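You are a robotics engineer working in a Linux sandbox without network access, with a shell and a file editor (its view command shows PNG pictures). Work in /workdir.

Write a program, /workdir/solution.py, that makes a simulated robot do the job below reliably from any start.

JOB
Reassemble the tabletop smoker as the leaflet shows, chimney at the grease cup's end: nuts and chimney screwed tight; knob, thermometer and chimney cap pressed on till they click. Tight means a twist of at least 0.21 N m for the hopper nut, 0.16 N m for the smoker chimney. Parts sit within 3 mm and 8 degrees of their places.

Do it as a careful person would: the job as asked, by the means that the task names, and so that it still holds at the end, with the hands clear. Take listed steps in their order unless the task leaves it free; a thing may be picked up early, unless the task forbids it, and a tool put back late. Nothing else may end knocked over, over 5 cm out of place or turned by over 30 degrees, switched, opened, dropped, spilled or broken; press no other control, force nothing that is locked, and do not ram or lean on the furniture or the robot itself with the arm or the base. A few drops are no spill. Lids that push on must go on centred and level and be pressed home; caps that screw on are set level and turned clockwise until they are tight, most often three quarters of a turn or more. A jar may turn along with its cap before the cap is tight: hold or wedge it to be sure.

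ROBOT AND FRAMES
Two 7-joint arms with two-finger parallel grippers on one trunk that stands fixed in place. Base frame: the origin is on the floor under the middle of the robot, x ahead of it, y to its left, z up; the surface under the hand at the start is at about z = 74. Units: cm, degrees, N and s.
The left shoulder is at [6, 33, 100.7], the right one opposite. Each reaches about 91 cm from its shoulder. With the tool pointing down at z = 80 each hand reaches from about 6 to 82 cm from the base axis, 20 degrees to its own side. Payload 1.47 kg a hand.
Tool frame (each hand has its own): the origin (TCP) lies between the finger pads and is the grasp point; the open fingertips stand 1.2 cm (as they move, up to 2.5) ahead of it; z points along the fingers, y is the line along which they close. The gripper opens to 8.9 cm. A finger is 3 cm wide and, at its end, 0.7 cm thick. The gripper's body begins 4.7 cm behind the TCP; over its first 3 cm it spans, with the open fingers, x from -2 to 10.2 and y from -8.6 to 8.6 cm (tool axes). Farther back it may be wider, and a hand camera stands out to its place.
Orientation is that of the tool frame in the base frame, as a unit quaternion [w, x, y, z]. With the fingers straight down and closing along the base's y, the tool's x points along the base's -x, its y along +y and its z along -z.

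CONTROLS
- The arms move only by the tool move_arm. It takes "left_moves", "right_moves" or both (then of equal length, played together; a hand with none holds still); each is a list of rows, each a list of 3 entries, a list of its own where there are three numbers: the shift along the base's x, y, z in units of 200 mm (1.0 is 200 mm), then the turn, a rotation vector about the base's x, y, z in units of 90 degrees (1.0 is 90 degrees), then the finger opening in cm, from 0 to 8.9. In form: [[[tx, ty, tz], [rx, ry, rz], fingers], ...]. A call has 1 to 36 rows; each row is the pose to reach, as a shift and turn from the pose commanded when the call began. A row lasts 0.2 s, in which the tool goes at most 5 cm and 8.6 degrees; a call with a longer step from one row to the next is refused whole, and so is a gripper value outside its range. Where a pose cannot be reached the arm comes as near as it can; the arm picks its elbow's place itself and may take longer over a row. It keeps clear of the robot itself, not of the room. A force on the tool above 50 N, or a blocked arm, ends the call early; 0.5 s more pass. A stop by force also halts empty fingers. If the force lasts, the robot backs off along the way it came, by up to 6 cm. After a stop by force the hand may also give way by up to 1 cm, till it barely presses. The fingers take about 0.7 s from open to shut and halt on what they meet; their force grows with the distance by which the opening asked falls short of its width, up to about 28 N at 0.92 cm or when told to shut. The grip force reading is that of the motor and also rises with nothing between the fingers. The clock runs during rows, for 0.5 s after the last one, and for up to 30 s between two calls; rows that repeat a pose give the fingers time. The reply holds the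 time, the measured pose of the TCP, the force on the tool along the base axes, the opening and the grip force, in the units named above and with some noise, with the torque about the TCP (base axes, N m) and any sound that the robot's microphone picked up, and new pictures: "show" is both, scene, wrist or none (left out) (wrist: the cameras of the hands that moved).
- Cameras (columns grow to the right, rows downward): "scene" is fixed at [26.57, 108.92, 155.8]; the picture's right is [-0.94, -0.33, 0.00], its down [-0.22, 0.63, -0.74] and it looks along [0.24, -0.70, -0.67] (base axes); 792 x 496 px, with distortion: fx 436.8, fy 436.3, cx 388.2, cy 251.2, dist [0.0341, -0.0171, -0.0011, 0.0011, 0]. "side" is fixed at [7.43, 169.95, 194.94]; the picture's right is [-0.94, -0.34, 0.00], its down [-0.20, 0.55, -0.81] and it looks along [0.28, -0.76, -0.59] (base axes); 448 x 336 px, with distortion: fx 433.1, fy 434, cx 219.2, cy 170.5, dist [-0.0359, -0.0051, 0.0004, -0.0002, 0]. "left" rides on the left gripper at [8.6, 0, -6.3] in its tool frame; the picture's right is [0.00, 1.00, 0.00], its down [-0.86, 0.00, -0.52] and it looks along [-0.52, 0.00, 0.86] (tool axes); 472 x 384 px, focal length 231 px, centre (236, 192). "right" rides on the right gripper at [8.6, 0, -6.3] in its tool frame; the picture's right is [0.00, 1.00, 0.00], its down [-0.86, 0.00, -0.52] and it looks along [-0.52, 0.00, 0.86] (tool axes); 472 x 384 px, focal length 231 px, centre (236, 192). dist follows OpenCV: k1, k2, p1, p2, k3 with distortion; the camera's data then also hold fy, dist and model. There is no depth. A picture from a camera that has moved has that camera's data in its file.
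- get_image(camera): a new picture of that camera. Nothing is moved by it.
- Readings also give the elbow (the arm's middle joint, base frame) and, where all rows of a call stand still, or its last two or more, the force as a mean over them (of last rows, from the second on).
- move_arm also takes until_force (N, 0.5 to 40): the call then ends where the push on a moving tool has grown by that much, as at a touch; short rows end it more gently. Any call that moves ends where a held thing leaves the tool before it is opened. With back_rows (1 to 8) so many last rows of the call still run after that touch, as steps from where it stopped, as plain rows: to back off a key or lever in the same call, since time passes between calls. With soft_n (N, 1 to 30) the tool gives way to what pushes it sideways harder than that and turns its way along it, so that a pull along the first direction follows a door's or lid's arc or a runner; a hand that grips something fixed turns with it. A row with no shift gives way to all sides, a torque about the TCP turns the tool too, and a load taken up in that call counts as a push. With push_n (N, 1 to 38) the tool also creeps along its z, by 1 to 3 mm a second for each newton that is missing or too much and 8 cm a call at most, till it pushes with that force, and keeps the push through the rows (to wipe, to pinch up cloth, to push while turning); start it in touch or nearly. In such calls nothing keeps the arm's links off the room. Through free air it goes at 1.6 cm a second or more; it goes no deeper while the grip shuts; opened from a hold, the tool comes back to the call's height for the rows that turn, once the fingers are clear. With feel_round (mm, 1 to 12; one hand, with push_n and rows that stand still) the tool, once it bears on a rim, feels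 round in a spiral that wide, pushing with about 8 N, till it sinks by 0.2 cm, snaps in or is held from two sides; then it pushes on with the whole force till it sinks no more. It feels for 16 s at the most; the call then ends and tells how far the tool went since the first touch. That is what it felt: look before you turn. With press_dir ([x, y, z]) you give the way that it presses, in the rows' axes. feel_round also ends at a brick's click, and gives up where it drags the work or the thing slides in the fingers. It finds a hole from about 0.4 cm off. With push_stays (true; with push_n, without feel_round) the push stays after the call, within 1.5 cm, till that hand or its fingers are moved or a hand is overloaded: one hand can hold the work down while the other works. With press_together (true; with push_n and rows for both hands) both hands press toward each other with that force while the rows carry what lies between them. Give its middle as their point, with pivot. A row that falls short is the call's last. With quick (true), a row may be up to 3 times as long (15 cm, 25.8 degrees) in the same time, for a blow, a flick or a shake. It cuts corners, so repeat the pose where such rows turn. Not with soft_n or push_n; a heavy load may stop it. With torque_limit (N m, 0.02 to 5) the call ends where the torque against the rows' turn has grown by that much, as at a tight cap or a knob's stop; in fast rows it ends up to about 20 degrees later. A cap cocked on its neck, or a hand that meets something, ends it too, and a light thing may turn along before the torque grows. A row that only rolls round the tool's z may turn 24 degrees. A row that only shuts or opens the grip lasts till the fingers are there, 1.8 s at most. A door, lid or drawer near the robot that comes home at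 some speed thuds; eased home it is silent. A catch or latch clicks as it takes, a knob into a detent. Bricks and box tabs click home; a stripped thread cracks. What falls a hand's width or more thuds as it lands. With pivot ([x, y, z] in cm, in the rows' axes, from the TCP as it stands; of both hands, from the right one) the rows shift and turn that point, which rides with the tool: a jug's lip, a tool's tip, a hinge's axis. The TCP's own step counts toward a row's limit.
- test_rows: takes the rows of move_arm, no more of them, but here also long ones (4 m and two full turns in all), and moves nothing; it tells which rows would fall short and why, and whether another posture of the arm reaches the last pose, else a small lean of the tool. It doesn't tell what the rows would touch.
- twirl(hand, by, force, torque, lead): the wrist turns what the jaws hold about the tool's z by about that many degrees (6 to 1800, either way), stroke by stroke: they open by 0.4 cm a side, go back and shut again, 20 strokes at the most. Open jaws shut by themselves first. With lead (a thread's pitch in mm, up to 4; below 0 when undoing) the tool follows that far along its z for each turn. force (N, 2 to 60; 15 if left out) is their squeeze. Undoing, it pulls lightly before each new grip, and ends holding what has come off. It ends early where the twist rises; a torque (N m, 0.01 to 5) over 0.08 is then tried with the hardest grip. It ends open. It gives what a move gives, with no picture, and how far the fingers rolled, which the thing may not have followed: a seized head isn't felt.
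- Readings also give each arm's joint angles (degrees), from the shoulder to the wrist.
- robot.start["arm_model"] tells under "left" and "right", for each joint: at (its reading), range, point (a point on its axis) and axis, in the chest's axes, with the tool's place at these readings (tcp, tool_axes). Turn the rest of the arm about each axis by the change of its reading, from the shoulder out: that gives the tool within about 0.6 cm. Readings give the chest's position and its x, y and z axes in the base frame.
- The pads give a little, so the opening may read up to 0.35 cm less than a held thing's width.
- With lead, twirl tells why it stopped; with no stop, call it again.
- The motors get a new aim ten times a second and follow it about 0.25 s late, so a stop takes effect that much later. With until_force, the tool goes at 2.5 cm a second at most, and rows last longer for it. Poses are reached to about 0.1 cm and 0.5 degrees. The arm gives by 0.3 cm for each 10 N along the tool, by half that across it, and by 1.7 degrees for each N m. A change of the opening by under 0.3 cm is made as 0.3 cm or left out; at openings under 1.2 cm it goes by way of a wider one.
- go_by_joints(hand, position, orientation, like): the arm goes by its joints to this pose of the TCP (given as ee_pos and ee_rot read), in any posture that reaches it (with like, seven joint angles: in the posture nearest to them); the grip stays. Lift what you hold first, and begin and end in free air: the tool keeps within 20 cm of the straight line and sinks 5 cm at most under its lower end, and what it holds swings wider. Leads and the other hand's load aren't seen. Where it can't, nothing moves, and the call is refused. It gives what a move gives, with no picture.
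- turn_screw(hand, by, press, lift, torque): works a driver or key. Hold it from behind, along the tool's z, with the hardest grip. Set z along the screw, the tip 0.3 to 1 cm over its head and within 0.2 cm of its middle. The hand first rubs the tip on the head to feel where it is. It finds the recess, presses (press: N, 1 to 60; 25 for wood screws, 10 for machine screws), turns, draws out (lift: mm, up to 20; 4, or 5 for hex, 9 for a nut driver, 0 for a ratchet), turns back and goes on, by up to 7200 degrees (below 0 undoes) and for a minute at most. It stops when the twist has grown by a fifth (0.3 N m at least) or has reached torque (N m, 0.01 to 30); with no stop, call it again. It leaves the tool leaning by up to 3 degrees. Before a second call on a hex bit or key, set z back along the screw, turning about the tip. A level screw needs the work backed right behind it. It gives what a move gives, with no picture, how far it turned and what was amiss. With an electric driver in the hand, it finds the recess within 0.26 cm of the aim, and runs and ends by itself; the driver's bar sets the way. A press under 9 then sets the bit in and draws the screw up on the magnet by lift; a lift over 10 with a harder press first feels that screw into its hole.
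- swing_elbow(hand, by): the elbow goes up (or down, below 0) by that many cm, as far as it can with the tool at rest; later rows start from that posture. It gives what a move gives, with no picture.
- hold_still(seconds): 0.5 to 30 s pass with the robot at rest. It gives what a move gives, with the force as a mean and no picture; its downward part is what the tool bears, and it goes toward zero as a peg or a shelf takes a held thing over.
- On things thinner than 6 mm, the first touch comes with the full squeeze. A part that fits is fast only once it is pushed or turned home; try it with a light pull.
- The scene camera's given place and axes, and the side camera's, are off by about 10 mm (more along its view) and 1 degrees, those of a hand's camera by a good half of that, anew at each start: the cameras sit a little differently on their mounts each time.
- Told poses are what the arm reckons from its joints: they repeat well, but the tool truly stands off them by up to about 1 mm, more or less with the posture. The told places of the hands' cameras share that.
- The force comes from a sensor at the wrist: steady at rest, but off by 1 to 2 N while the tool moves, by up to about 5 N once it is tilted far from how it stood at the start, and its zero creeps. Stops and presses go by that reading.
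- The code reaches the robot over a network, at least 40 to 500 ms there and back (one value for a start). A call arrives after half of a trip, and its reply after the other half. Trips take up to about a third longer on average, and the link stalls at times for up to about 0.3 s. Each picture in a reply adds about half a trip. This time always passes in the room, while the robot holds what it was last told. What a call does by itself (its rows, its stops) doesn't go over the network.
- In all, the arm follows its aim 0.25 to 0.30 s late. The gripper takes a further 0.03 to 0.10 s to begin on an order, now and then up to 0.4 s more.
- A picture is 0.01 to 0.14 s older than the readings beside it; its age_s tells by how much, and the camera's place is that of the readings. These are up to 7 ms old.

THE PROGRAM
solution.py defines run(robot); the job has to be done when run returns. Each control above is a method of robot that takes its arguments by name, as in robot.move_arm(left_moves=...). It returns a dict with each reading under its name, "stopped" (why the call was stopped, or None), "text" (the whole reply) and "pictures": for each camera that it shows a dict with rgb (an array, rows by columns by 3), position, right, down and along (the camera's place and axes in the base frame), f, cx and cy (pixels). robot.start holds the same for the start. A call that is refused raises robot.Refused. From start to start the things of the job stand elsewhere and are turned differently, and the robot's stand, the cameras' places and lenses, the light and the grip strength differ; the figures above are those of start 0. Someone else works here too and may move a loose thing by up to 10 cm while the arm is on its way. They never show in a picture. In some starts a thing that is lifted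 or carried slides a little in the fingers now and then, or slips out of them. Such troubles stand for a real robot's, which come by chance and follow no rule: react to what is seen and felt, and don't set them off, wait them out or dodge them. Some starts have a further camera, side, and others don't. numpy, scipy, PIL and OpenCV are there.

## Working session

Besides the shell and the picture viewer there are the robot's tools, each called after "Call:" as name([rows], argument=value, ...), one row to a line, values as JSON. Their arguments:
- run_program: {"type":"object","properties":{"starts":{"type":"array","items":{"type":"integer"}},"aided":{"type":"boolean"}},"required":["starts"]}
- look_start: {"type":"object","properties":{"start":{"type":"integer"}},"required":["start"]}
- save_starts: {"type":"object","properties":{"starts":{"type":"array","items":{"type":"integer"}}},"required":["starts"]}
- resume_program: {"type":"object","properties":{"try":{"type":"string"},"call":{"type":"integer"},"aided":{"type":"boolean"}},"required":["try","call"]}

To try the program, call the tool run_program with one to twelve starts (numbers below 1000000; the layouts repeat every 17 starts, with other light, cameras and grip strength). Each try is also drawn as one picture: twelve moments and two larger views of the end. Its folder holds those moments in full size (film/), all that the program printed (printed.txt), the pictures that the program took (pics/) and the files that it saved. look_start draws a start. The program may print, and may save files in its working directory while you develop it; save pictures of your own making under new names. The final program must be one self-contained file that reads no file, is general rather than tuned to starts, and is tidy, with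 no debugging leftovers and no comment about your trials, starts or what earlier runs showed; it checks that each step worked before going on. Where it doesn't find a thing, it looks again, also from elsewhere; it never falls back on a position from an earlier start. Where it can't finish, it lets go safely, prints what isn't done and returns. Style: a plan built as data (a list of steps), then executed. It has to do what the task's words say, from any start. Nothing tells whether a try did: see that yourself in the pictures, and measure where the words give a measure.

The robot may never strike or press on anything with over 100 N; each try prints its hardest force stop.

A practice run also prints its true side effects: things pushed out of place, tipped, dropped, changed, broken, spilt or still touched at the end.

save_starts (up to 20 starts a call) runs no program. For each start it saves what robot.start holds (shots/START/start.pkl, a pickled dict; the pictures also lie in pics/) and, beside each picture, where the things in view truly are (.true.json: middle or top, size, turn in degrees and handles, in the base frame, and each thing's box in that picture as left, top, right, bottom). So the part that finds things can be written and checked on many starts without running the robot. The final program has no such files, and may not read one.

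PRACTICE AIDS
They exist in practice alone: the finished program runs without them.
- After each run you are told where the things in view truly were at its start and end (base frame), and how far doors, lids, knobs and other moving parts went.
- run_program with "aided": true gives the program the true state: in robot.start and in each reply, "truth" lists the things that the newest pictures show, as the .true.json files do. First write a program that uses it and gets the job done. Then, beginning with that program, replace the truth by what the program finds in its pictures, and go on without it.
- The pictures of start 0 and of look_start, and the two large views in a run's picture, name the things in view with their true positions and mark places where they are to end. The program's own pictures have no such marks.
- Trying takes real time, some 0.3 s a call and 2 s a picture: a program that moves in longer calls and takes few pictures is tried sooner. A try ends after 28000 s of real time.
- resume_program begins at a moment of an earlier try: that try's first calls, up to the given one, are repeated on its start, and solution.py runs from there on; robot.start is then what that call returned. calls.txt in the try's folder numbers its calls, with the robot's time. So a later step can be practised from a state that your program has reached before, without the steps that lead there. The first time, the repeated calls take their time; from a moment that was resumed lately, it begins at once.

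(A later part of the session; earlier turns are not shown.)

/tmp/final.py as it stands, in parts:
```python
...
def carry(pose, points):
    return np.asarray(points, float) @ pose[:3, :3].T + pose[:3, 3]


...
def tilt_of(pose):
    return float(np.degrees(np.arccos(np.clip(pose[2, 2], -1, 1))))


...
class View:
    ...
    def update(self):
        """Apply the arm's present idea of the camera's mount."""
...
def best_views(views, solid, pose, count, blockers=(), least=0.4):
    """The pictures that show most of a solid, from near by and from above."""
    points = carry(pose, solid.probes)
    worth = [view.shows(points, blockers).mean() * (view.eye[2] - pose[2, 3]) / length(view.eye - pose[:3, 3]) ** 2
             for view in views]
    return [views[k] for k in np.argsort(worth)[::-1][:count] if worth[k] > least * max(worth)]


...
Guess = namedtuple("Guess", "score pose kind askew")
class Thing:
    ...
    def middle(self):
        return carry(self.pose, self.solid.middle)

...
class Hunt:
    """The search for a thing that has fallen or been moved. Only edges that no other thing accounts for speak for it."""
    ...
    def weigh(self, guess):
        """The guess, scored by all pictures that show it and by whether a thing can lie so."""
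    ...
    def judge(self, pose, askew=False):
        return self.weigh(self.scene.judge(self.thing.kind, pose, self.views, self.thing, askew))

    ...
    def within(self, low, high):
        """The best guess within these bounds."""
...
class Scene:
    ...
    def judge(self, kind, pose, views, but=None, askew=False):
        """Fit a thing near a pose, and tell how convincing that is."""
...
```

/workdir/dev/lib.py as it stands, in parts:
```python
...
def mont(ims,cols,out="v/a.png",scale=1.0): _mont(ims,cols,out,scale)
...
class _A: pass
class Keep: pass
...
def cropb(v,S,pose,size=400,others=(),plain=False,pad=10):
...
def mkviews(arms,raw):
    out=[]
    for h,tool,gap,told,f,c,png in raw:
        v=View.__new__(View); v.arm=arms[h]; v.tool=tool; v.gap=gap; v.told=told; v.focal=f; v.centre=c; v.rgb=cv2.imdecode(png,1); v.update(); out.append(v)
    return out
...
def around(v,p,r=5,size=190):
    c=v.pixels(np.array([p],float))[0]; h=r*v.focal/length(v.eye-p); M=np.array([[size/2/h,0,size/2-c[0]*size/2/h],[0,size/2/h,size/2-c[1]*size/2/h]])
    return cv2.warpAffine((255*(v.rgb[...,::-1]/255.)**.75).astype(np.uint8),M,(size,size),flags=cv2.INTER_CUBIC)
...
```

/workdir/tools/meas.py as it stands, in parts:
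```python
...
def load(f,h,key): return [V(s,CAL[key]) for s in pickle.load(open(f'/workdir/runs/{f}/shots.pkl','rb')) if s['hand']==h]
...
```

```bash
cd /workdir; for s in 91 92 93 94 96 97 98 99 101 102 103; do echo -n "$s: "; grep -E '^# (SCREW|CREEP|TWIST|PRESS)' runs/023_start$s/log.txt | sed -E 's/^# //; s/CREEP //; s/SCREW (...)[a-z]* (.)[a-z]* span/| \1 \2/; s/TWIST /T/; s/PRESS (...)[a-z]*/| P\1/' | tr '\n' ' '; echo; done; grep '^#' runs/023_start100/log.txt | cut -c1-170
```

```text
91: | Pkno 30 True 0.04 | nut r 170 tilt 0 high 1.04 0.19 0.35 T0.35 | nut r 170 tilt 0 high 0.94 0.17 0.21 0.16 0.14 0.12 0.13 0.02 T0.02 0.17 0.14 0.19 0.23 0.21 0.38 T0.38 | Pthe 30 True 0.77 | chi l 170 tilt 0 high 0.78 0.16 0.20 0.20 0.26 T0.26 | Pcap 30 True 0.78 
92: | nut r 160 tilt 0 high 0.78 0.20 0.22 0.31 T0.30 | nut r 160 tilt 0 high 0.69 0.13 0.12 0.20 0.21 0.24 0.32 T0.32 | Pthe 30 True 0.73 | chi l 170 tilt 0 high 0.45 0.26 T0.25 | Pcap 30 True 0.68 
93: | Pkno 30 True 0.09 | nut r 170 tilt 0 high 0.81 0.04 0.05 0.10 0.13 0.14 0.17 0.19 0.27 T0.28 | nut r 170 tilt 0 high 0.89 0.29 T0.28 | Pthe 30 True 0.71 | chi l 170 tilt 0 high 0.78 0.28 T0.29 
94: | Pkno 30 True 0.08 | nut r 160 tilt 0 high 0.82 0.27 T0.27 | nut r 160 tilt 0 high 0.74 0.14 0.26 0.25 0.25 0.32 T0.31 | Pthe 30 True 0.72 | chi l 170 tilt 0 high 0.76 0.28 T0.27 
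96: | Pkno 30 True 0.06 | nut r 170 tilt 0 high 0.81 0.17 0.26 0.26 0.32 T0.32 | nut r 170 tilt 0 high 0.83 0.19 0.15 0.18 0.31 T0.31 | Pthe 30 True 0.74 | chi l 160 tilt 0 high 0.75 0.29 T0.29 
97: | Pkno 30 True 0.09 | nut r 100 tilt 52 high 0.82 0.22 0.18 0.15 0.16 0.10 0.12 0.02 T-0.02 0.13 0.30 T0.32 | nut r 170 tilt 0 high 0.77 0.24 0.27 T0.27 | chi l 170 tilt 0 high 0.74 0.17 0.19 0.22 T0.21 | Pcap 30 True 0.68 
98: | Pkno 30 True 0.08 | nut r 170 tilt 0 high 0.78 0.18 0.16 0.19 0.25 0.24 0.23 0.19 0.18 0.15 0.11 T0.11 0.23 0.26 T0.25 | nut r 170 tilt 0 high 0.81 0.13 0.10 0.17 0.28 T0.29 | Pthe 30 True 0.76 | chi l 170 tilt 0 high 0.81 0.28 T0.29 
99: | Pkno 30 True 0.04 | nut r 170 tilt 0 high 0.82 0.28 T0.29 | nut r 170 tilt 0 high 0.86 0.25 0.21 0.18 0.17 0.13 0.08 -0.02 T-0.01 0.26 0.39 T0.39 | Pthe 30 True 0.76 | chi l 170 tilt 0 high 0.86 0.25 T0.25 | Pcap 30 True 0.77 
101: | Pkno 30 True 0.05 | nut r 120 tilt 20 high 0.84 0.23 0.20 0.17 0.15 0.11 0.10 0.06 T0.09 0.21 0.21 0.16 0.18 0.19 0.13 0.10 -0.01 T0.00 0.30 T0.30 | nut r 170 tilt 0 high 0.88 0.14 0.18 0.17 0.30 T0.31 | Pthe 30 True 0.73 | chi l 170 tilt 0 high 0.76 0.14 0.17 0.20 0.23 T0.22 | Pcap 30 True 0.69 
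102: | Pkno 30 True 0.07 | nut r 100 tilt 35 high 0.81 0.20 0.31 T0.32 | nut r 160 tilt 0 high 0.86 0.21 0.18 0.21 0.21 0.35 T0.34 | chi l 160 tilt 0 high 0.73 0.24 T0.24 | Pcap 30 True 0.69 
103: | Pkno 30 True 0.08 | nut r 160 tilt 0 high 0.83 0.18 0.19 0.24 0.28 T0.28 | nut r 160 tilt 0 high 0.85 0.12 0.14 0.23 0.22 0.30 T0.30 | Pthe 30 True 0.71 | chi l 170 tilt 0 high 0.76 0.23 T0.25 | Pcap 30 True 0.72 
# FOUND [('hood', 0.69), ('smoker', 0.51)]
# FOUND [('cover', 0.76), ('grate', 0.71), ('guard', 0.67), ('pan', 0.65), ('grate', 0.62), ('baffle', 0.61), ('hopper', 0.59), ('stand', 0.57), ('cradle', 0.44)]
# FOUND [('leaflet', 0.6)]
# FOUND [('cap', 0.73), ('nut', 0.69), ('plate', 0.65), ('nut', 0.62), ('motor', 0.59), ('chimney', 0.59), ('pot', 0.59), ('knob', 0.56), ('fan', 0.52), ('thermometer', 0
# FOUND [('auger', 0.57)]
# HEMMED []
# take knob right tilt 0 cost 1.0
# REFINE knob score 0.57 moved [-0.04 -0.03  0.  ] at [ 31.95 -58.1   74.9 ] tilt 0
# gap 2.92 of 2.95 force [-0.16 -0.35 -0.06]
# TROUBLE the knob slipped out of the fingers
# FIND knob 0.44 [ 66.7 -31.7  76. ] 91 True
# FIND knob 0.42 [ 84.4 -16.4  83.7] 93 True
# take knob right tilt 27 cost 31.5
# REFINE knob score 0.35 moved [3.33 5.47 8.24] at [ 87.76 -11.14  91.95] tilt 95
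# take knob right tilt 45 cost 30.4
# REFINE knob score 0.38 moved [-0.14  0.83 -0.68] at [ 87.6  -10.24  91.56] tilt 76
# take knob right tilt 44 cost 27.0
# REFINE knob score 0.42 moved [-1.3   3.3  -5.79] at [84.59 -6.8  85.66] tilt 84
# take knob right tilt 64 cost 9.6
# REFINE knob score 0.45 moved [-3.22  2.   -3.08] at [82.28 -5.75 82.48] tilt 90
# SWEEP knob right [81.99754592 -8.53047204 83.86018987] [-2.8728914  10.72177667  0.        ] tilt 60
# TROUBLE no arm gets a hold of the knob
# FIND knob 0.38 [84.4 -9.7 84.3] 95 True
# FIND knob 0.3 [72.  -3.7 79.3] 89 True
# FIND knob 0.45 [30.3 55.5 79.3] 64 True
# take knob left tilt 50 cost 7.3
# REFINE knob score 0.30 moved [-1.05  0.12 -0.13] at [29.14 55.61 78.8 ] tilt 87
# take knob left tilt 57 cost 10.7
# REFINE knob score 0.34 moved [-2.44 -2.07  0.49] at [28.42 53.41 79.48] tilt 75
# take knob left tilt 23 cost 8.9
# REFINE knob score 0.34 moved [ 3.71 -1.19 -1.42] at [30.61 52.35 78.37] tilt 52
# take knob left tilt 6 cost 10.6
# REFINE knob score 0.32 moved [-3.95  0.01 -0.01] at [28.07 52.27 78.31] tilt 56
# take knob left tilt 10 cost 10.1
# REFINE knob score 0.28 moved [ 2.21  0.31 -0.13] at [29.47 52.68 78.56] tilt 7
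# TROUBLE the knob is not where it was
# FIND knob 0.31 [29.6 53.9 79.2] 90 True
# FIND knob 0.26 [29.5 53.9 79.2] 93 True
# FIND knob 0.32 [71.4 -4.1 78.5] 40 True
# FIND knob 0.24 [27.6 53.1 78.2] 80 True
# TROUBLE the knob is not to be found
# FIND knob 0.31 [29.6 53.4 79.1] 89 True
# FIND knob 0.25 [29.5 53.9 78.7] 78 True
# FIND knob 0.41 [70.7 -3.4 79.2] 76 True
# take knob right tilt 4 cost 13.2
# REFINE knob score 0.28 moved [ 1.48 -0.49  0.44] at [72.2  -3.8  79.63] tilt 78
# TROUBLE the knob is not where it was
# FIND knob 0.38 [79.5  3.1 76.8] 104 True
# FIND knob 0.37 [83.  13.6 85.1] 92 True
# FIND knob 0.47 [30.3 55.5 79.1] 67 True
# take knob left tilt 27 cost 8.9
# REFINE knob score 0.35 moved [-1.22 -2.43 -0.41] at [29.   53.03 78.21] tilt 101
# take knob left tilt 1 cost 15.6
# REFINE knob score 0.31 moved [-4.09  0.12 -0.02] at [26.56 53.07 78.74] tilt 64
# take knob left tilt 6 cost 12.3
# REFINE knob score 0.28 moved [ 2.64 -0.25  0.16] at [29.28 52.81 78.44] tilt 95
# TROUBLE the knob is not where it was
```

View /workdir/runs/023_start100/film.png

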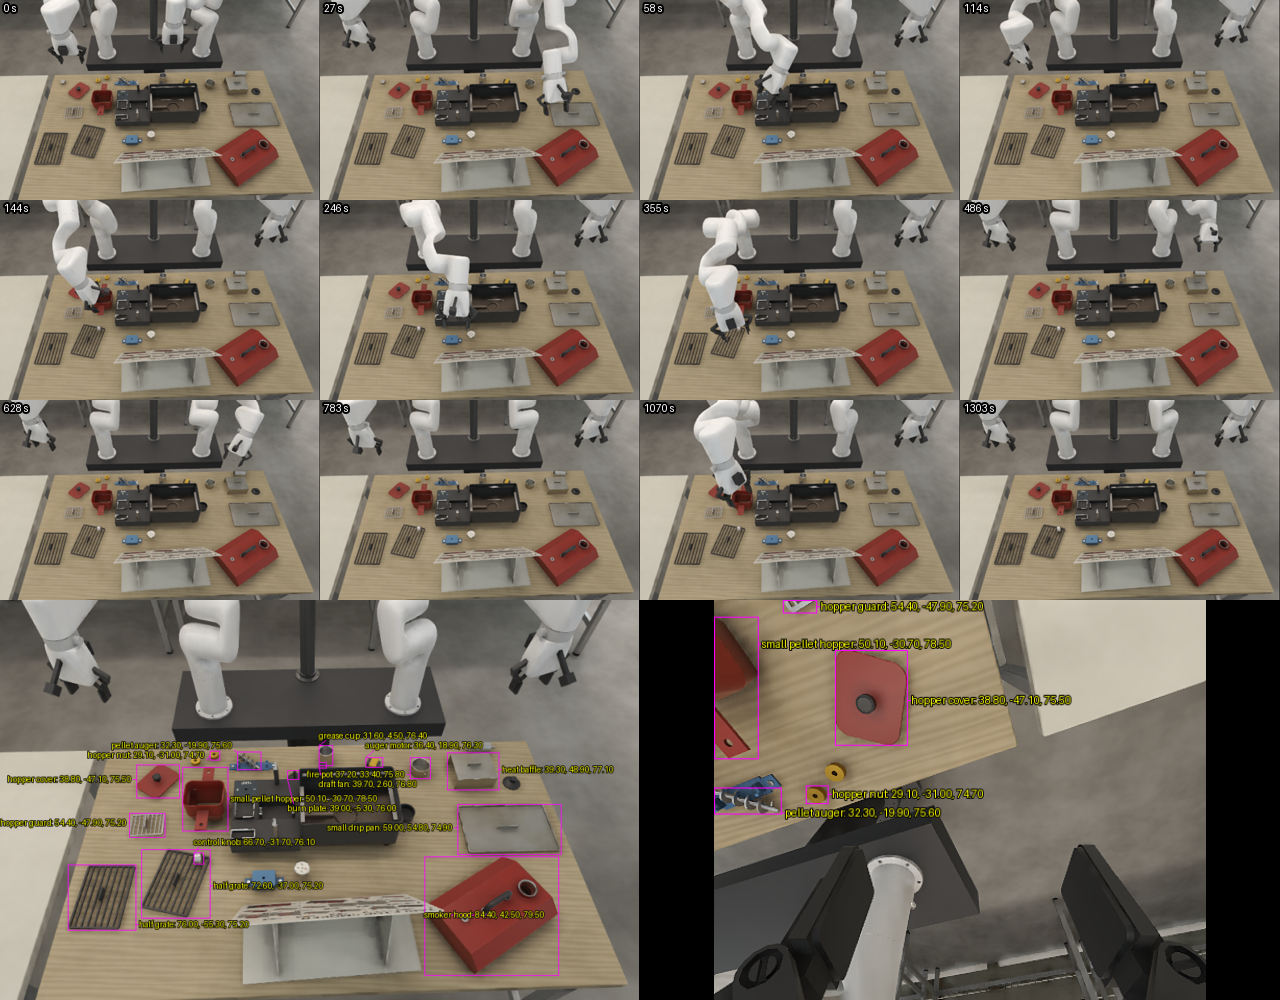

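```bash
cd /workdir; export OMP_NUM_THREADS=1; cat > tools/ends.py <<'EOF'
import sys,cv2,numpy as np,glob
run=sys.argv[1]; ims=[]
for s in sys.argv[2:]:
    fs=sorted(glob.glob(f'runs/{run}_start{s}/film/*'))
    f=[x for x in fs if x.endswith('.png') or x.endswith('.jpg')]
    if s==sys.argv[2]: print([x.split('/')[-1] for x in f])
    im=cv2.imread(f[11] if len(f)>11 else f[-1]); h,w=im.shape[:2]
    c=im[int(.22*h):int(.80*h),int(.24*w):int(.76*w)]; c=cv2.resize(c,(480,335),interpolation=cv2.INTER_CUBIC)
    cv2.putText(c,s,(4,22),0,.8,(0,255,255),2); ims.append(c)
while len(ims)%4: ims.append(ims[0]*0)
cv2.imwrite('v/ends.png',np.vstack([np.hstack(ims[i:i+4]) for i in range(0,len(ims),4)]))
EOF
python tools/ends.py 023 91 92 93 94 96 97 98 99 101 102 103; cat dev/fall.py; ls dev
```

```text
['00_0s.png', '01_35s.png', '02_100s.png', '03_149s.png', '04_207s.png', '05_314s.png', '06_391s.png', '07_547s.png', '08_761s.png', '09_942s.png', '10_1109s.png', '11_1283s.png']
from dev.lib import *
import sys
from scipy.spatial import ConvexHull
def settle(kind,pose):
    S=SOLIDS[kind]; com=S.dust.mean(0); V=S.vertices-com; R=pose[:3,:3].copy()
    h=lambda R:-(V@R[2]).min()
    for st in (2,.5):
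        for _ in range(300):
            c=[turn(st*heading(a))@R for a in range(0,360,20)]; b=min(c,key=h)
            if h(b)>h(R)-(2e-3*st if kind in ROUND else 1e-6): break
            R=b
    p=frame([0,0,0],R); return at(*carry(pose,S.middle)[:2],TABLE)@resting(S,p)
def do(s,kinds):
    rng=np.random.default_rng(s)
    sc,arms=plan_scene(s); job=Job.__new__(Job); job.scene=sc; job.arms=arms; parts=job.assign(); sm=sc.all('smoker')[0].pose[:2,3]
    for step,th in zip(PLAN,parts):
        kind=step.kind; host=sc.all(step.host)[0]
        goals=[host.pose@step.seat@at(yaw=a) for a in range(0,360,20 if kind in ROUND else RESTS[kind][0][1])]
        rests=[r for r,_ in FALLEN.get(kind,[])]+([resting(th.solid,ALIKE[kind])] if kind in('cup','pot','knob','nut','chimney') else [])
        for rest in rests if not kinds or kind in kinds else []:
            rel=Relief(sc.blockers(th))
            for _ in range(999):
                xy=sm+rng.uniform([-22,-42],[18,30]); p=at(*xy,TABLE,rng.uniform(0,360))@rest
                if rel.maps[1][rel.cells(carry(p,th.solid.dust[::20]))].max()<=TABLE: break
            th.pose=p; txt='%d %s %.0f at %s:'%(s,kind,tilt_of(p),(xy-sm).round()); t=time.time()
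            for hop in range(6):
                m=Router(sc,arms,th).route(goals,step.rise)
                if np.isinf(m.cost):
                    c,a,tl,sh=Router(sc,arms,th).sweep()
                    if np.isinf(c): txt+=' FAIL-take'; pickle.dump(([(t.kind,t.pose) for t in sc.things],sc.things.index(th),sc.table),open('v/fail_%d_%s.pkl'%(s,kind),'wb')); break
                    txt+=' SWEEP%s%.0f%s'%(a.side[0],length(lean_of(tl)),sh[:2].round()); th.pose=shifted(th.pose,sh-.7*unit(sh)); continue
                t0=length(lean_of(th.plain_pose@m.grip)); c=m.cost
                th.holder,th.pinch,th.grip=m.arm,m.pinch,m.grip
                m=Router(sc,arms,th).route(goals,step.rise); th.holder=None
                if np.isinf(m.cost): txt+=' FAIL-put'; break
                txt+=' %s%.0f/%.0f(%.0f)'%(m.arm.side[0],t0,length(lean_of(m.goal@m.grip)),c)
                if any(m.goal is g for g in goals): break
                th.pose=settle(kind,m.goal); txt+='>%.0f>%.0f'%(tilt_of(m.goal),tilt_of(th.pose))
            else: txt+=' FAIL-loop'
            print(txt,'%.0fs'%(time.time()-t),flush=True)
        th.pose=goals[0]
for s in sys.argv[1].split(','): do(int(s),sys.argv[2:])
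bias.py
both.sh
cal.pkl
cands.py
cands0.pkl
cands1.pkl
cases.pkl
det.py
det2.py
det3.py
drop.py
e1.py
e2.py
ev.py
fall.py
feat.py
feat0.pkl
feat1.pkl
fing.pkl
fing.py
fly.py
lab.py
lib.py
lib0.py
log.py
m_parts.py
m_smoker.py
mkcases.py
mounts.pkl
opt.py
pfit.py
plan.py
plot.py
scene0.pkl
scene1.pkl
scene10.pkl
scene11.pkl
scene12.pkl
scene13.pkl
scene14.pkl
scene15.pkl
scene16.pkl
scene2.pkl
scene3.pkl
scene34.pkl
scene36.pkl
scene37.pkl
scene39.pkl
scene4.pkl
scene40.pkl
scene41.pkl
scene42.pkl
scene45.pkl
scene46.pkl
scene47.pkl
scene49.pkl
scene5.pkl
scene50.pkl
scene51.pkl
scene52.pkl
scene53.pkl
scene54.pkl
scene55.pkl
scene58.pkl
scene59.pkl
scene6.pkl
scene61.pkl
scene63.pkl
scene64.pkl
scene66.pkl
scene67.pkl
scene68.pkl
scene69.pkl
scene7.pkl
scene70.pkl
scene71.pkl
scene72.pkl
scene73.pkl
scene74.pkl
scene75.pkl
scene76.pkl
scene77.pkl
scene78.pkl
scene79.pkl
scene8.pkl
scene80.pkl
scene81.pkl
scene82.pkl
scene83.pkl
scene84.pkl
scene85.pkl
scene86.pkl
scene87.pkl
scene88.pkl
scene89.pkl
scene9.pkl
scene90.pkl
scene95.pkl
sift.pkl
slips.py
t.py
t1.py
t2.py
t3.py
top.py
x1.py
x2.py
x3.py
x_flip.py
```

View /workdir/v/ends.png

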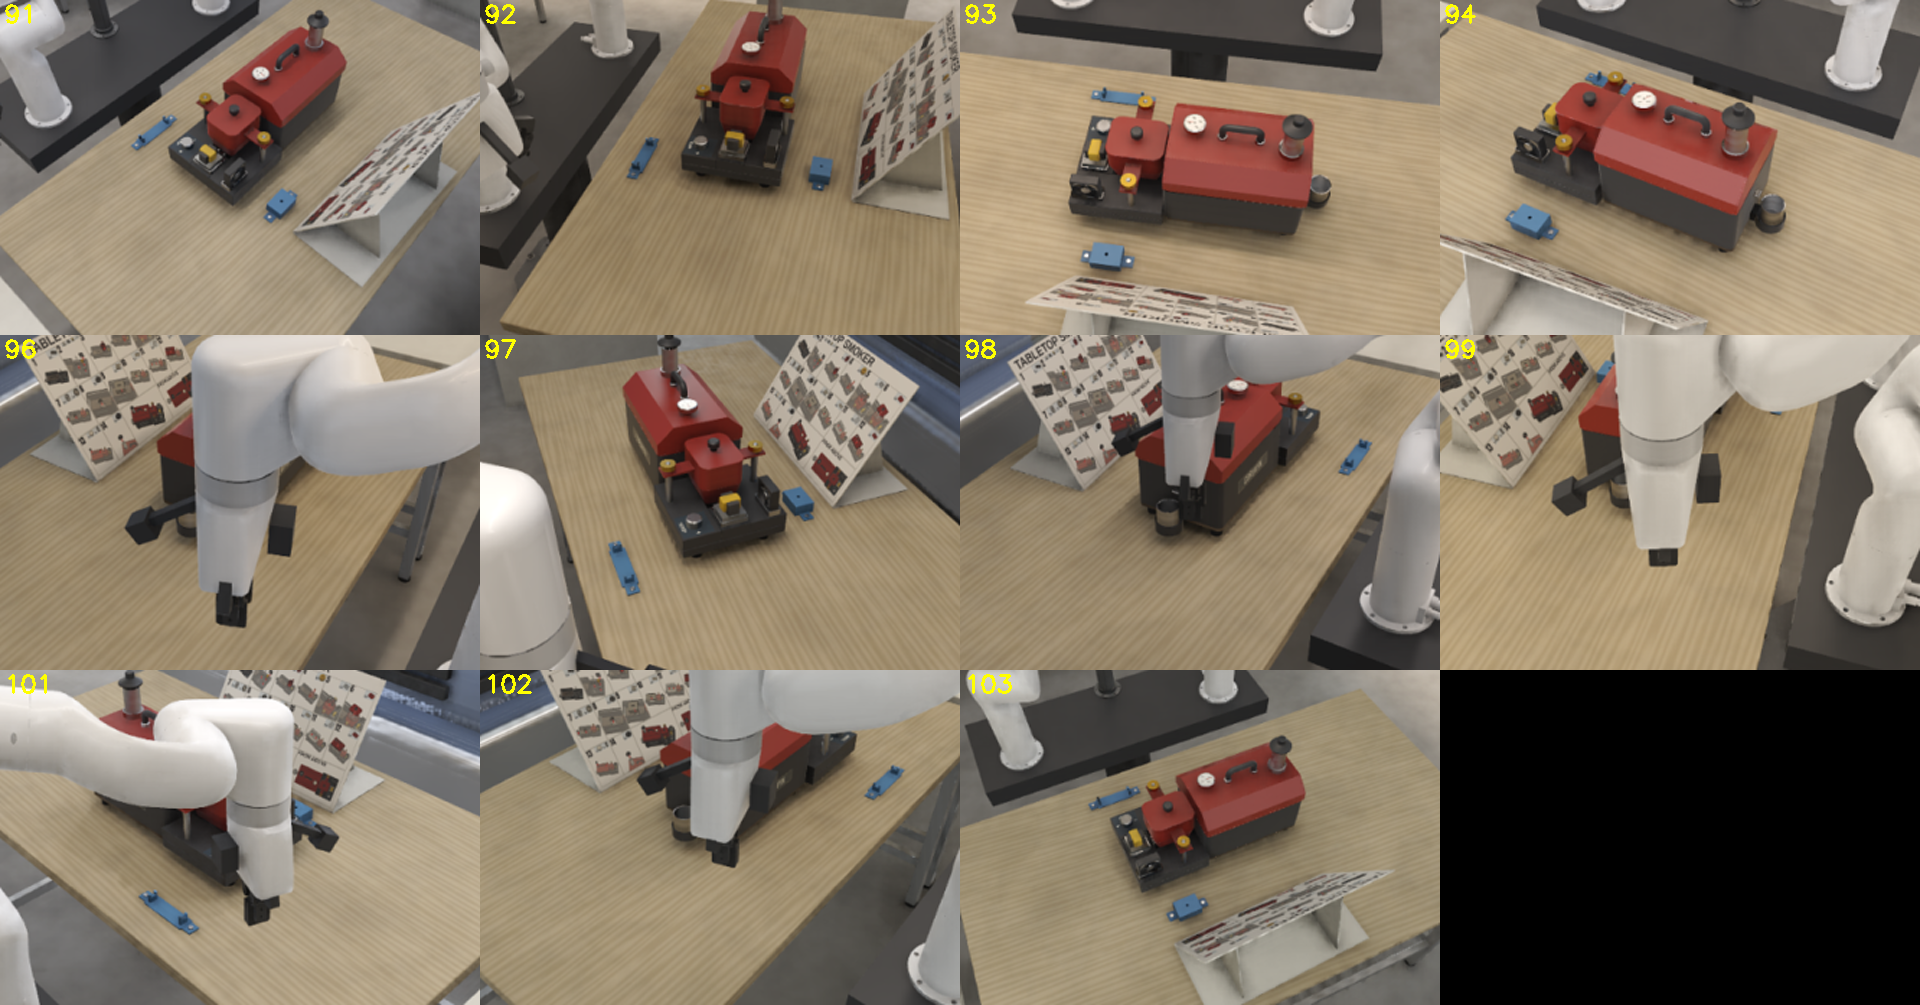

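```bash
cd /workdir; cat dev/ev.py dev/mkcases.py; sed -n '/^def viewpoint/,/^def /p' src/60_plan.py; sed -n '/^def best_views/,/^def /p;/^def colour_match/,/^def /p;/    def candidates/,/^def /p' src/40_see.py; grep -n 'FALLEN\|^RESTS\|^RANKS\|^ALIKE' src/*.py | head
```

```text
from dev.lab import *
import sys
ids=[int(a) for a in sys.argv[2:]] or range(100)
for i in list(ids)[int(sys.argv[1])::2]:
    t=time.time(); K=case(i); th=K.thing; th.lost=True; sc=K.scene; last=th.middle; txt=''
    for n,r,least in ((3,9,.42),(7,20,.33)):
        r+=th.solid.radius; g=Hunt(sc,th,K.views[:n]).within(last[:2]-r,last[:2]+r)
        txt+=' [%.2f %s t%.0f a%d %s]'%(g.score,carry(g.pose,th.solid.middle).round(1),tilt_of(g.pose),g.askew,label(K,g.pose))
        if merit(g)>least or len(K.views)<=n: break
    ok=label(K,g.pose) and merit(g)>least
    if merit(g)>least:
        th.pose,th.askew,th.fallen,th.views,th.lost=g.pose,g.askew,True,K.views[:n],False
        if K.takes and length(K.takes[0][1].tool[:2,3]-th.middle[:2])<8:
            LOG.notes=[]; r=sc.refine(th,K.takes[0]); txt+=' REF %s %s t%.0f %s'%(LOG.notes[-1][2],th.middle.round(1),tilt_of(th.pose),label(K,th.pose)); ok=r and label(K,th.pose)
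        arms=plan_scene(34)[1]; step=[s for s in PLAN if s.kind==th.kind][0]; host=sc.all(step.host)[0]
        m=Router(sc,arms,th).route([host.pose@step.seat@at(yaw=a) for a in range(0,360,20 if th.kind in ROUND else RESTS[th.kind][0][1])],step.rise); txt+=' cost %.0f'%m.cost
        ok=ok and m.cost<12
    print('OK ' if ok else 'XX ',i,K.kind,len(K.views),txt,'%.0fs'%(time.time()-t),'' if ok else K.true,flush=True)
from dev.lib import *
import sys
cases=[]
for run,starts in (('018',(51,52,53,54,55,58,59,61,63,64,66,67)),):
  for s in starts:
    truth_now={}; cur=None
    for n,k,d in read(f'/workdir/runs/{run}_start{s}'):
        if n!='keep':
            if isinstance(d,dict) and d.get('truth') and d.get('pictures') is not None:
                tr=d['truth']; tr=tr.get('things',[]) if isinstance(tr,dict) else tr
                by={}
                for o in tr:
                    if o['name'] in KIND or o['name']=='smoker chimney': by.setdefault(KIND.get(o['name'],'chimney'),[]).append((o['centre'],o.get('yaw'),o.get('tilt') or 0))
                for kk,v in by.items(): truth_now[kk]=v
            continue
        if k=='grip' and d['things'][d['thing']][0] in truth_now: truth_now.pop(d['things'][d['thing']][0]); 
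        if k=='grip' and cur is not None and cur['thing']==d['thing'] and 'gripped' not in cur: cur['gripped']=d['things'][d['thing']][1]
        if k=='relocate':
            if cur is None or cur['thing']!=d['thing'] or 'gripped' in cur:
                cur=dict(run=run,s=s,thing=d['thing'],kind=d['things'][d['thing']][0],first=d,stages=[],takes=[]); cases.append(cur)
            cur['stages'].append(d['views']); cur['truth']=truth_now.get(cur['kind'])
        if k=='take' and cur is not None and cur['thing']==d['thing'] and 'gripped' not in cur:
            cur['takes'].append(d['views']); cur['truth']=truth_now.get(cur['kind'])
for i,c in enumerate(cases):
    seen=set(); pool=[]
    for vs in c['stages']:
        for v in vs:
            key=v[1].tobytes()
            if key not in seen: seen.add(key); pool.append(v)
    c['counts']=[len(v) for v in c['stages']]; c['pool']=pool[:17]; c['takes']=c['takes'][:3]; del c['stages']; c['first']['views']=None
pickle.dump(cases,open('dev/cases.pkl','wb')); print(len(cases))
print(' | '.join('%d %d %s %s'%(i,c['s'],c['kind'],'?' if not c['truth'] else 't%s'%c['truth'][0][2]) for i,c in enumerate(cases) if not c['truth'] or c['truth'][0][2]>3))
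def viewpoint(arms, relief, point, views):
    """An arm and a pose from which its camera looks down at a point, from another side than in these views."""
    aims = np.array(list(itertools.product(range(0, 360, 20), (0, 12, 24, 36, 48), (26, 32, 40))))
    eyes = np.array([point + distance * turn([0, 0, roll]) @ turn([0, -pitch, 0]) @ UP for roll, pitch, distance in aims])
    tools = np.array([camera_at(*eye, roll, pitch) for eye, (roll, pitch, _) in zip(eyes, aims)])
    costs = np.array([effort(arm, tools, WIDE, 0, 0, relief) + 2 * arm.parked for arm in arms]) + (aims[:, 1] + aims[:, 2]) / 8
    costs += sum(6 * ramp(np.linalg.norm(eyes - view.eye, axis=1), 12, 0) for view in views)
    k, n = np.unravel_index(costs.argmin(), costs.shape)
    return arms[k], tools[n] if np.isfinite(costs[k, n]) else None


# ---------------------------------------------------------------- grips

Pinch = namedtuple("Pinch", "width centre tools costs")
Move = namedtuple("Move", "cost arm pinch grip opening goal")
PITCHES = [0] + [k * angle for angle in (8, 14, 20, 25, 30, 35, 40, 46, 52, 58) for k in SIGNS]
ALL_ROUND, ALONG_X, ALONG_Y = tuple(range(0, 360, 20)), (90, 270), (0, 180)
HOVER, OPEN_BY, LET_GO_BY, SQUEEZE = 6.0, 1.6, 0.7, 1.3


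def pinch(width, low, high, yaws=ALL_ROUND, x=0.0, leans=(0,), rest=UPRIGHT, cost=0.0, tilt_cost=0.0):
    def candidates(self, solid, rest, period, where):
        """The likeliest (score, pose) pairs, in the given cells, of a solid that rests in the given way."""
        (edges, along), (skin, colours), ground = plan_marks(solid, rest)
        extent, found = np.linalg.norm(edges[:, :2], axis=1).max(), []
        apart = np.ones((5 + 2 * int(min(extent, 5) / 3 / self.cell),) * 2)
        headings = np.arange(0, period, np.degrees(1.6 * self.cell / extent)) if period else [0]
        for sector in np.array_split(headings, 6 if period == 360 else 1):
            best, yaws = np.full(self.size, -9, np.float32), np.zeros(self.size)
            for yaw in sector:
                pose = at(0, 0, TABLE, yaw)
                twice = np.radians(2 * yaw) + 2 * np.arctan2(along[:, 1], along[:, 0])
                score = 0.25 + self.tally(carry(pose, np.r_[edges, edges]), np.repeat([7, 8], len(edges)),
                                          -np.r_[np.cos(twice), np.sin(twice)] / len(edges))
                score *= 0.1 + self.tally(carry(pose, skin), colours, np.full(len(skin), 1 / len(skin)))
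                score *= 0.4 + self.tally(carry(pose, ground), [WOOD] * len(ground), np.full(len(ground), 1 / len(ground)))
                yaws[score > best], best = yaw, np.maximum(best, score)
            peaks = np.argwhere(where & (best == cv2.dilate(best * where, apart)))
            for i, j in peaks[np.argsort(-best[tuple(peaks.T)])[:RANKS]]:
                found.append((float(best[i, j]), at(*(self.low + self.cell * np.array([i, j])), TABLE, yaws[i, j]) @ rest))
        return sorted(found, key=score_of, reverse=True)[:RANKS]


def score_of(guess):
def colour_match(solid, pose, views, blockers=()):
    """How well the pictures show the solid's colours at this pose."""
    skin, colours = solid.surface_points(120)
    matches = [np.zeros(3)]
    for view in views:
        seen = view.shows(carry(pose, skin), blockers) & ~solid.hides(carry(inverse(pose), view.eye), skin, 0.02)
        if seen.any():
            tones = np.log(sample(view.rgb, view.pixels(carry(pose, skin[seen]))) + 4.0) - view.arm.wood
            classes = colour_classes(tones)
            classes[:, STEEL] = np.maximum(classes[:, STEEL], 0.5 * classes[:, [WOOD, DARK]].max(1))
            matches.append(classes[np.arange(len(tones)), colours[seen]])
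    return float(np.concatenate(matches).mean())


def best_views(views, solid, pose, count, blockers=(), least=0.4):
def best_views(views, solid, pose, count, blockers=(), least=0.4):
    """The pictures that show most of a solid, from near by and from above."""
    points = carry(pose, solid.probes)
    worth = [view.shows(points, blockers).mean() * (view.eye[2] - pose[2, 3]) / length(view.eye - pose[:3, 3]) ** 2
             for view in views]
    return [views[k] for k in np.argsort(worth)[::-1][:count] if worth[k] > least * max(worth)]


def camera_rates(view, pose, rates):
src/20_models.py:144:RESTS = {kind: [(UPRIGHT, 0 if kind in ROUND else 180)] for kind in SHAPES}
src/20_models.py:145:RESTS.update({kind: [(UPRIGHT, 360)] for kind in ("smoker", "hood")})
src/20_models.py:146:RESTS["leaflet"] = [(at(yaw=-40), 80)]
src/20_models.py:147:RESTS["chimney"].append(toppled("chimney", 90))
src/20_models.py:148:RESTS["auger"] = [(at(z=height), 180) for height in (1.3, 1.65, 2.0)]
src/20_models.py:150:FALLEN = {kind: [toppled(kind, 90)] for kind in ("cup", "pot", "knob", "nut")}
src/20_models.py:151:FALLEN.update({
src/20_models.py:161:ALIKE = {kind: frame(height * UP, turn([0, 180, 0]))
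src/20_models.py:163:ALIKE.update(hood=at(yaw=180), auger=frame([0, 0, 0], turn([180, 0, 0])))
src/40_see.py:242:RANKS = 40
```

```bash
cd /workdir; export OMP_NUM_THREADS=1 OPENBLAS_NUM_THREADS=1; cat > dev/mk2.py <<'EOF'
from dev.lib import *
import sys,os
os.makedirs('/tmp/c2',exist_ok=True)
def stream(p):
    f=open(p+'/log.pkl','rb')
    while 1:
        try: yield pickle.load(f)
        except Exception: return
for p in sorted(glob.glob('/workdir/runs/019_start*')+glob.glob('/workdir/runs/02[23]_start*')):
    run,s=p.split('/')[-1].split('_start')
    if not s.isdigit() or (run,s) in (('022','90'),('022','95')): continue
    cases=[]; cur=None; first=None
    for n,k,d in stream(p):
        if n!='keep': continue
        if k=='survey': first=d
        if k=='grip' and cur is not None and cur['thing']==d['thing'] and 'gripped' not in cur: cur['gripped']=d['things'][d['thing']][1]
        if k=='relocate':
            if cur is None or cur['thing']!=d['thing'] or 'gripped' in cur:
                cur=dict(run=run,s=int(s),thing=d['thing'],kind=d['things'][d['thing']][0],first=d,stages=[],takes=[],survey=first); cases.append(cur)
            if len(cur['stages'])<8: cur['stages'].append((d['things'][d['thing']][1],d['views']))
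        if k=='take' and cur is not None and cur['thing']==d['thing'] and 'gripped' not in cur and len(cur['takes'])<10:
            cur['takes'].append((d['things'][d['thing']][1],d['views']))
    for i,c in enumerate(cases):
        pickle.dump(c,open(f'/tmp/c2/{s}_{i}.pkl','wb'))
        print(f'{s}_{i}',c['kind'],[len(v) for _,v in c['stages']],len(c['takes']),'t%.0f z%.0f'%(tilt_of(c['gripped']),c['gripped'][2,3]) if 'gripped' in c else '?',end=' | ')
EOF
python -m dev.mk2; cat >> dev/lib.py <<'EOF'
def case2(name):
    c=pickle.load(open(f'/tmp/c2/{name}.pkl','rb')); d=c['first']; K=Keep(); K.__dict__.update(c); sc=K.scene=Scene(); sc.table=d['table']; sc.level=d['level']
    K.arms={}
    for h,(m,w) in d['arms'].items(): a=K.arms[h]=_A(); a.mount=m; a.wood=w; a.side=h
    K.old=mkviews(K.arms,c['survey']['views']); K.old_things=[Thing(k,p) for k,p,_ in c['survey']['things']]
    for (kd,p,f),(lost,askew,holder) in zip(d['things'],d['flags']): t=Thing(kd,p.copy()); t.seated=f; t.lost=lost; t.askew=askew; t.views=K.old; sc.things.append(t)
    K.thing=sc.things[c['thing']]
    K.stages=[(p,mkviews(K.arms,v)) for p,v in c['stages']]; K.takes=[(p,mkviews(K.arms,v)) for p,v in c['takes']]
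    K.gripped=c.get('gripped')
    return K
EOF
```

```text
68_0 pot [3] 1 t0 z74 | 69_0 motor [3, 7, 3, 3, 3] 1 t97 z76 | 70_0 hood [3, 7] 1 t0 z74 | 71_0 guard [3] 1 t0 z74 | 71_1 cup [3] 1 t0 z74 | 72_0 cup [3] 1 t0 z74 | 72_1 cup [3] 1 t0 z74 | 73_0 nut [3] 1 t0 z74 | 76_0 plate [3, 7, 17, 20] 1 t1 z77 | 78_0 guard [3] 1 t0 z74 | 78_1 cup [3, 7] 0 ? | 78_2 grate [3] 1 t0 z74 | 78_3 thermometer [3] 1 t59 z74 | 79_0 nut [3] 1 t0 z74 | 79_1 plate [3, 7, 17, 20] 1 t2 z77 | 80_0 auger [3] 1 t62 z75 | 80_1 chimney [3] 1 t90 z76 | 80_2 cap [3] 1 t0 z74 | 81_0 motor [3] 1 t0 z74 | 81_1 nut [3] 1 t0 z74 | 81_2 baffle [3] 1 t0 z74 | 84_0 auger [1, 5, 0, 0, 10, 3, 7, 17] 10 ? | 84_1 cover [3] 1 t0 z74 | 84_2 pot [3] 1 t1 z74 | 84_3 grate [3] 1 t0 z74 | 84_4 chimney [3, 7, 17] 1 t90 z76 | 84_5 cap [3] 1 t0 z74 | 85_0 auger [3] 1 t65 z80 | 86_0 cover [3] 1 t0 z74 | 87_0 hood [3] 1 t0 z87 | 88_0 hopper [3] 1 t0 z74 | 100_0 knob [3, 7, 3, 7, 17, 3, 7, 17] 10 ? | 102_0 cover [3] 1 t0 z74 | 102_1 grate [3] 1 t0 z74 | 102_2 hood [3] 1 t0 z87 | 103_0 motor [3] 1 t0 z74 | 103_1 cover [3] 1 t0 z74 | 103_2 chimney [3] 1 t0 z74 | 92_0 auger [3, 3] 2 t82 z81 | 94_0 plate [3] 1 t0 z74 | 94_1 chimney [3] 1 t90 z76 | 96_0 grate [3] 1 t0 z74 | 96_1 grate [3] 1 t0 z74 | 97_0 pot [3] 1 t0 z74 | 98_0 knob [3] 1 t0 z74 | 
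```

```bash
cd /workdir; export OMP_NUM_THREADS=1 OPENBLAS_NUM_THREADS=1; cat > dev/y1.py <<'EOF'
from dev.lib import *
K=case2('100_0'); sc,th=K.scene,K.thing; th.lost=True
print('last',th.middle.round(1),[(t.kind,t.middle.round(0).tolist()) for t in sc.things if t.kind in('chimney','cap','leaflet','stand')])
last=th.middle; r=9+th.solid.radius; t=time.time()
g=Hunt(sc,th,K.stages[0][1]).within(last[:2]-r,last[:2]+r); print(g.score,carry(g.pose,th.solid.middle),time.time()-t)
def old(pose): return Hunt(sc,th,K.old).weigh(Guess(0,pose,th.kind,True)).score
print('old',old(g.pose))
for p,vs in K.stages:
    h=Hunt(sc,th,vs); g2=h.judge(g.pose,True); print(len(vs),'%.2f %.2f'%(h.weigh(g).score,g2.score),carry(g2.pose,th.solid.middle).round(1),tilt_of(g2.pose).round())
ims=[around(v,carry(g.pose,th.solid.middle),4) for v in best_views(K.stages[1][1],th.solid,g.pose,4,(),0)]
for k,(p,vs) in enumerate(K.takes):
    h=Hunt(sc,th,vs); print('take',k,carry(p,th.solid.middle).round(1),'same %.2f refit %.2f old %.2f'%(h.weigh(Guess(0,p,th.kind,True)).score,h.judge(p,True).score,old(p)))
    if k in(0,3,4,9): ims.append(cropb(vs[1],th.solid,p,190,pad=25))
mont(ims,4)
EOF
python -m dev.y1
```

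```text
last [ 67.9 -33.8  74.9] [('stand', [73.0, -14.0, 75.0]), ('leaflet', [88.0, 2.0, 89.0]), ('cap', [43.0, 61.0, 75.0]), ('chimney', [29.0, 55.0, 76.0])]
0.44269884946553306 [ 66.7290772 -31.6922977  75.9898731] 27.845689296722412
old 0.1497874798697702Traceback (most recent call last):
  File "<frozen runpy>", line 203, in _run_module_as_main
  File "<frozen runpy>", line 88, in _run_code
  File "/workdir/dev/y1.py", line 9, in <module>
    h=Hunt(sc,th,vs); g2=h.judge(g.pose,True); print(len(vs),'%.2f %.2f'%(h.weigh(g).score,g2.score),carry(g2.pose,th.solid.middle).round(1),tilt_of(g2.pose).round())
                                                                                                                                             ^^^^^^^^^^^^^^^^^^^^^^
AttributeError: 'float' object has no attribute 'round'
```

View /workdir/v/a.png

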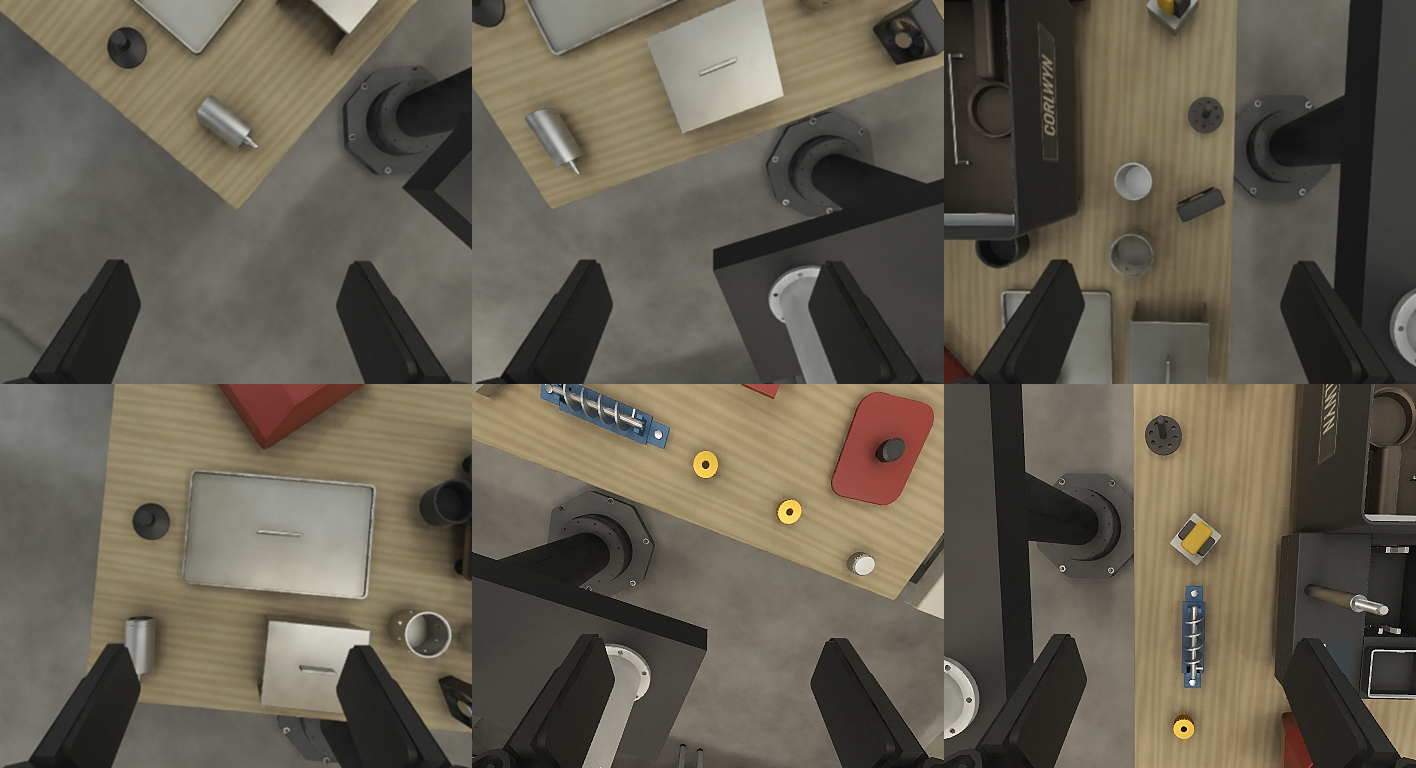

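```bash
cd /workdir; export OMP_NUM_THREADS=1 OPENBLAS_NUM_THREADS=1; sed -i 's/tilt_of(g2.pose).round()/round(tilt_of(g2.pose))/' dev/y1.py; python -m dev.y1
```

```text
last [ 67.9 -33.8  74.9] [('stand', [73.0, -14.0, 75.0]), ('leaflet', [88.0, 2.0, 89.0]), ('cap', [43.0, 61.0, 75.0]), ('chimney', [29.0, 55.0, 76.0])]
0.44269884946553306 [ 66.7290772 -31.6922977  75.9898731] 28.67368221282959
old 0.1497874798697702
3 0.44 0.44 [ 66.7 -31.7  76. ] 91
7 0.42 0.41 [ 66.7 -31.7  76.1] 91
3 0.43 0.42 [ 66.7 -31.7  76.1] 91
7 0.42 0.41 [ 66.7 -31.6  76.1] 90
17 0.41 0.43 [ 66.8 -31.6  76.1] 90
3 0.00 0.00 [ 66.7 -31.7  76. ] 91
7 0.00 0.00 [ 66.7 -31.7  76. ] 91
17 0.38 0.36 [ 66.7 -31.7  76. ] 90
take 0 [ 84.4 -16.4  83.7] same 0.19 refit 0.26 old 0.18
take 1 [ 87.8 -11.1  92. ] same 0.23 refit 0.22 old 0.22
take 2 [ 87.6 -10.2  91.6] same 0.31 refit 0.36 old 0.23
take 3 [84.6 -6.8 85.7] same 0.18 refit 0.37 old 0.19
take 4 [30.3 55.5 79.3] same 0.13 refit 0.16 old 0.17
take 5 [29.1 55.6 78.8] same 0.16 refit 0.28 old 0.16
take 6 [28.4 53.4 79.5] same 0.12 refit 0.15 old 0.16
take 7 [30.6 52.3 78.4] same 0.09 refit 0.11 old 0.19
take 8 [28.1 52.3 78.3] same 0.15 refit 0.19 old 0.17
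take 9 [70.7 -3.4 79.2] same 0.15 refit 0.24 old 0.27
```

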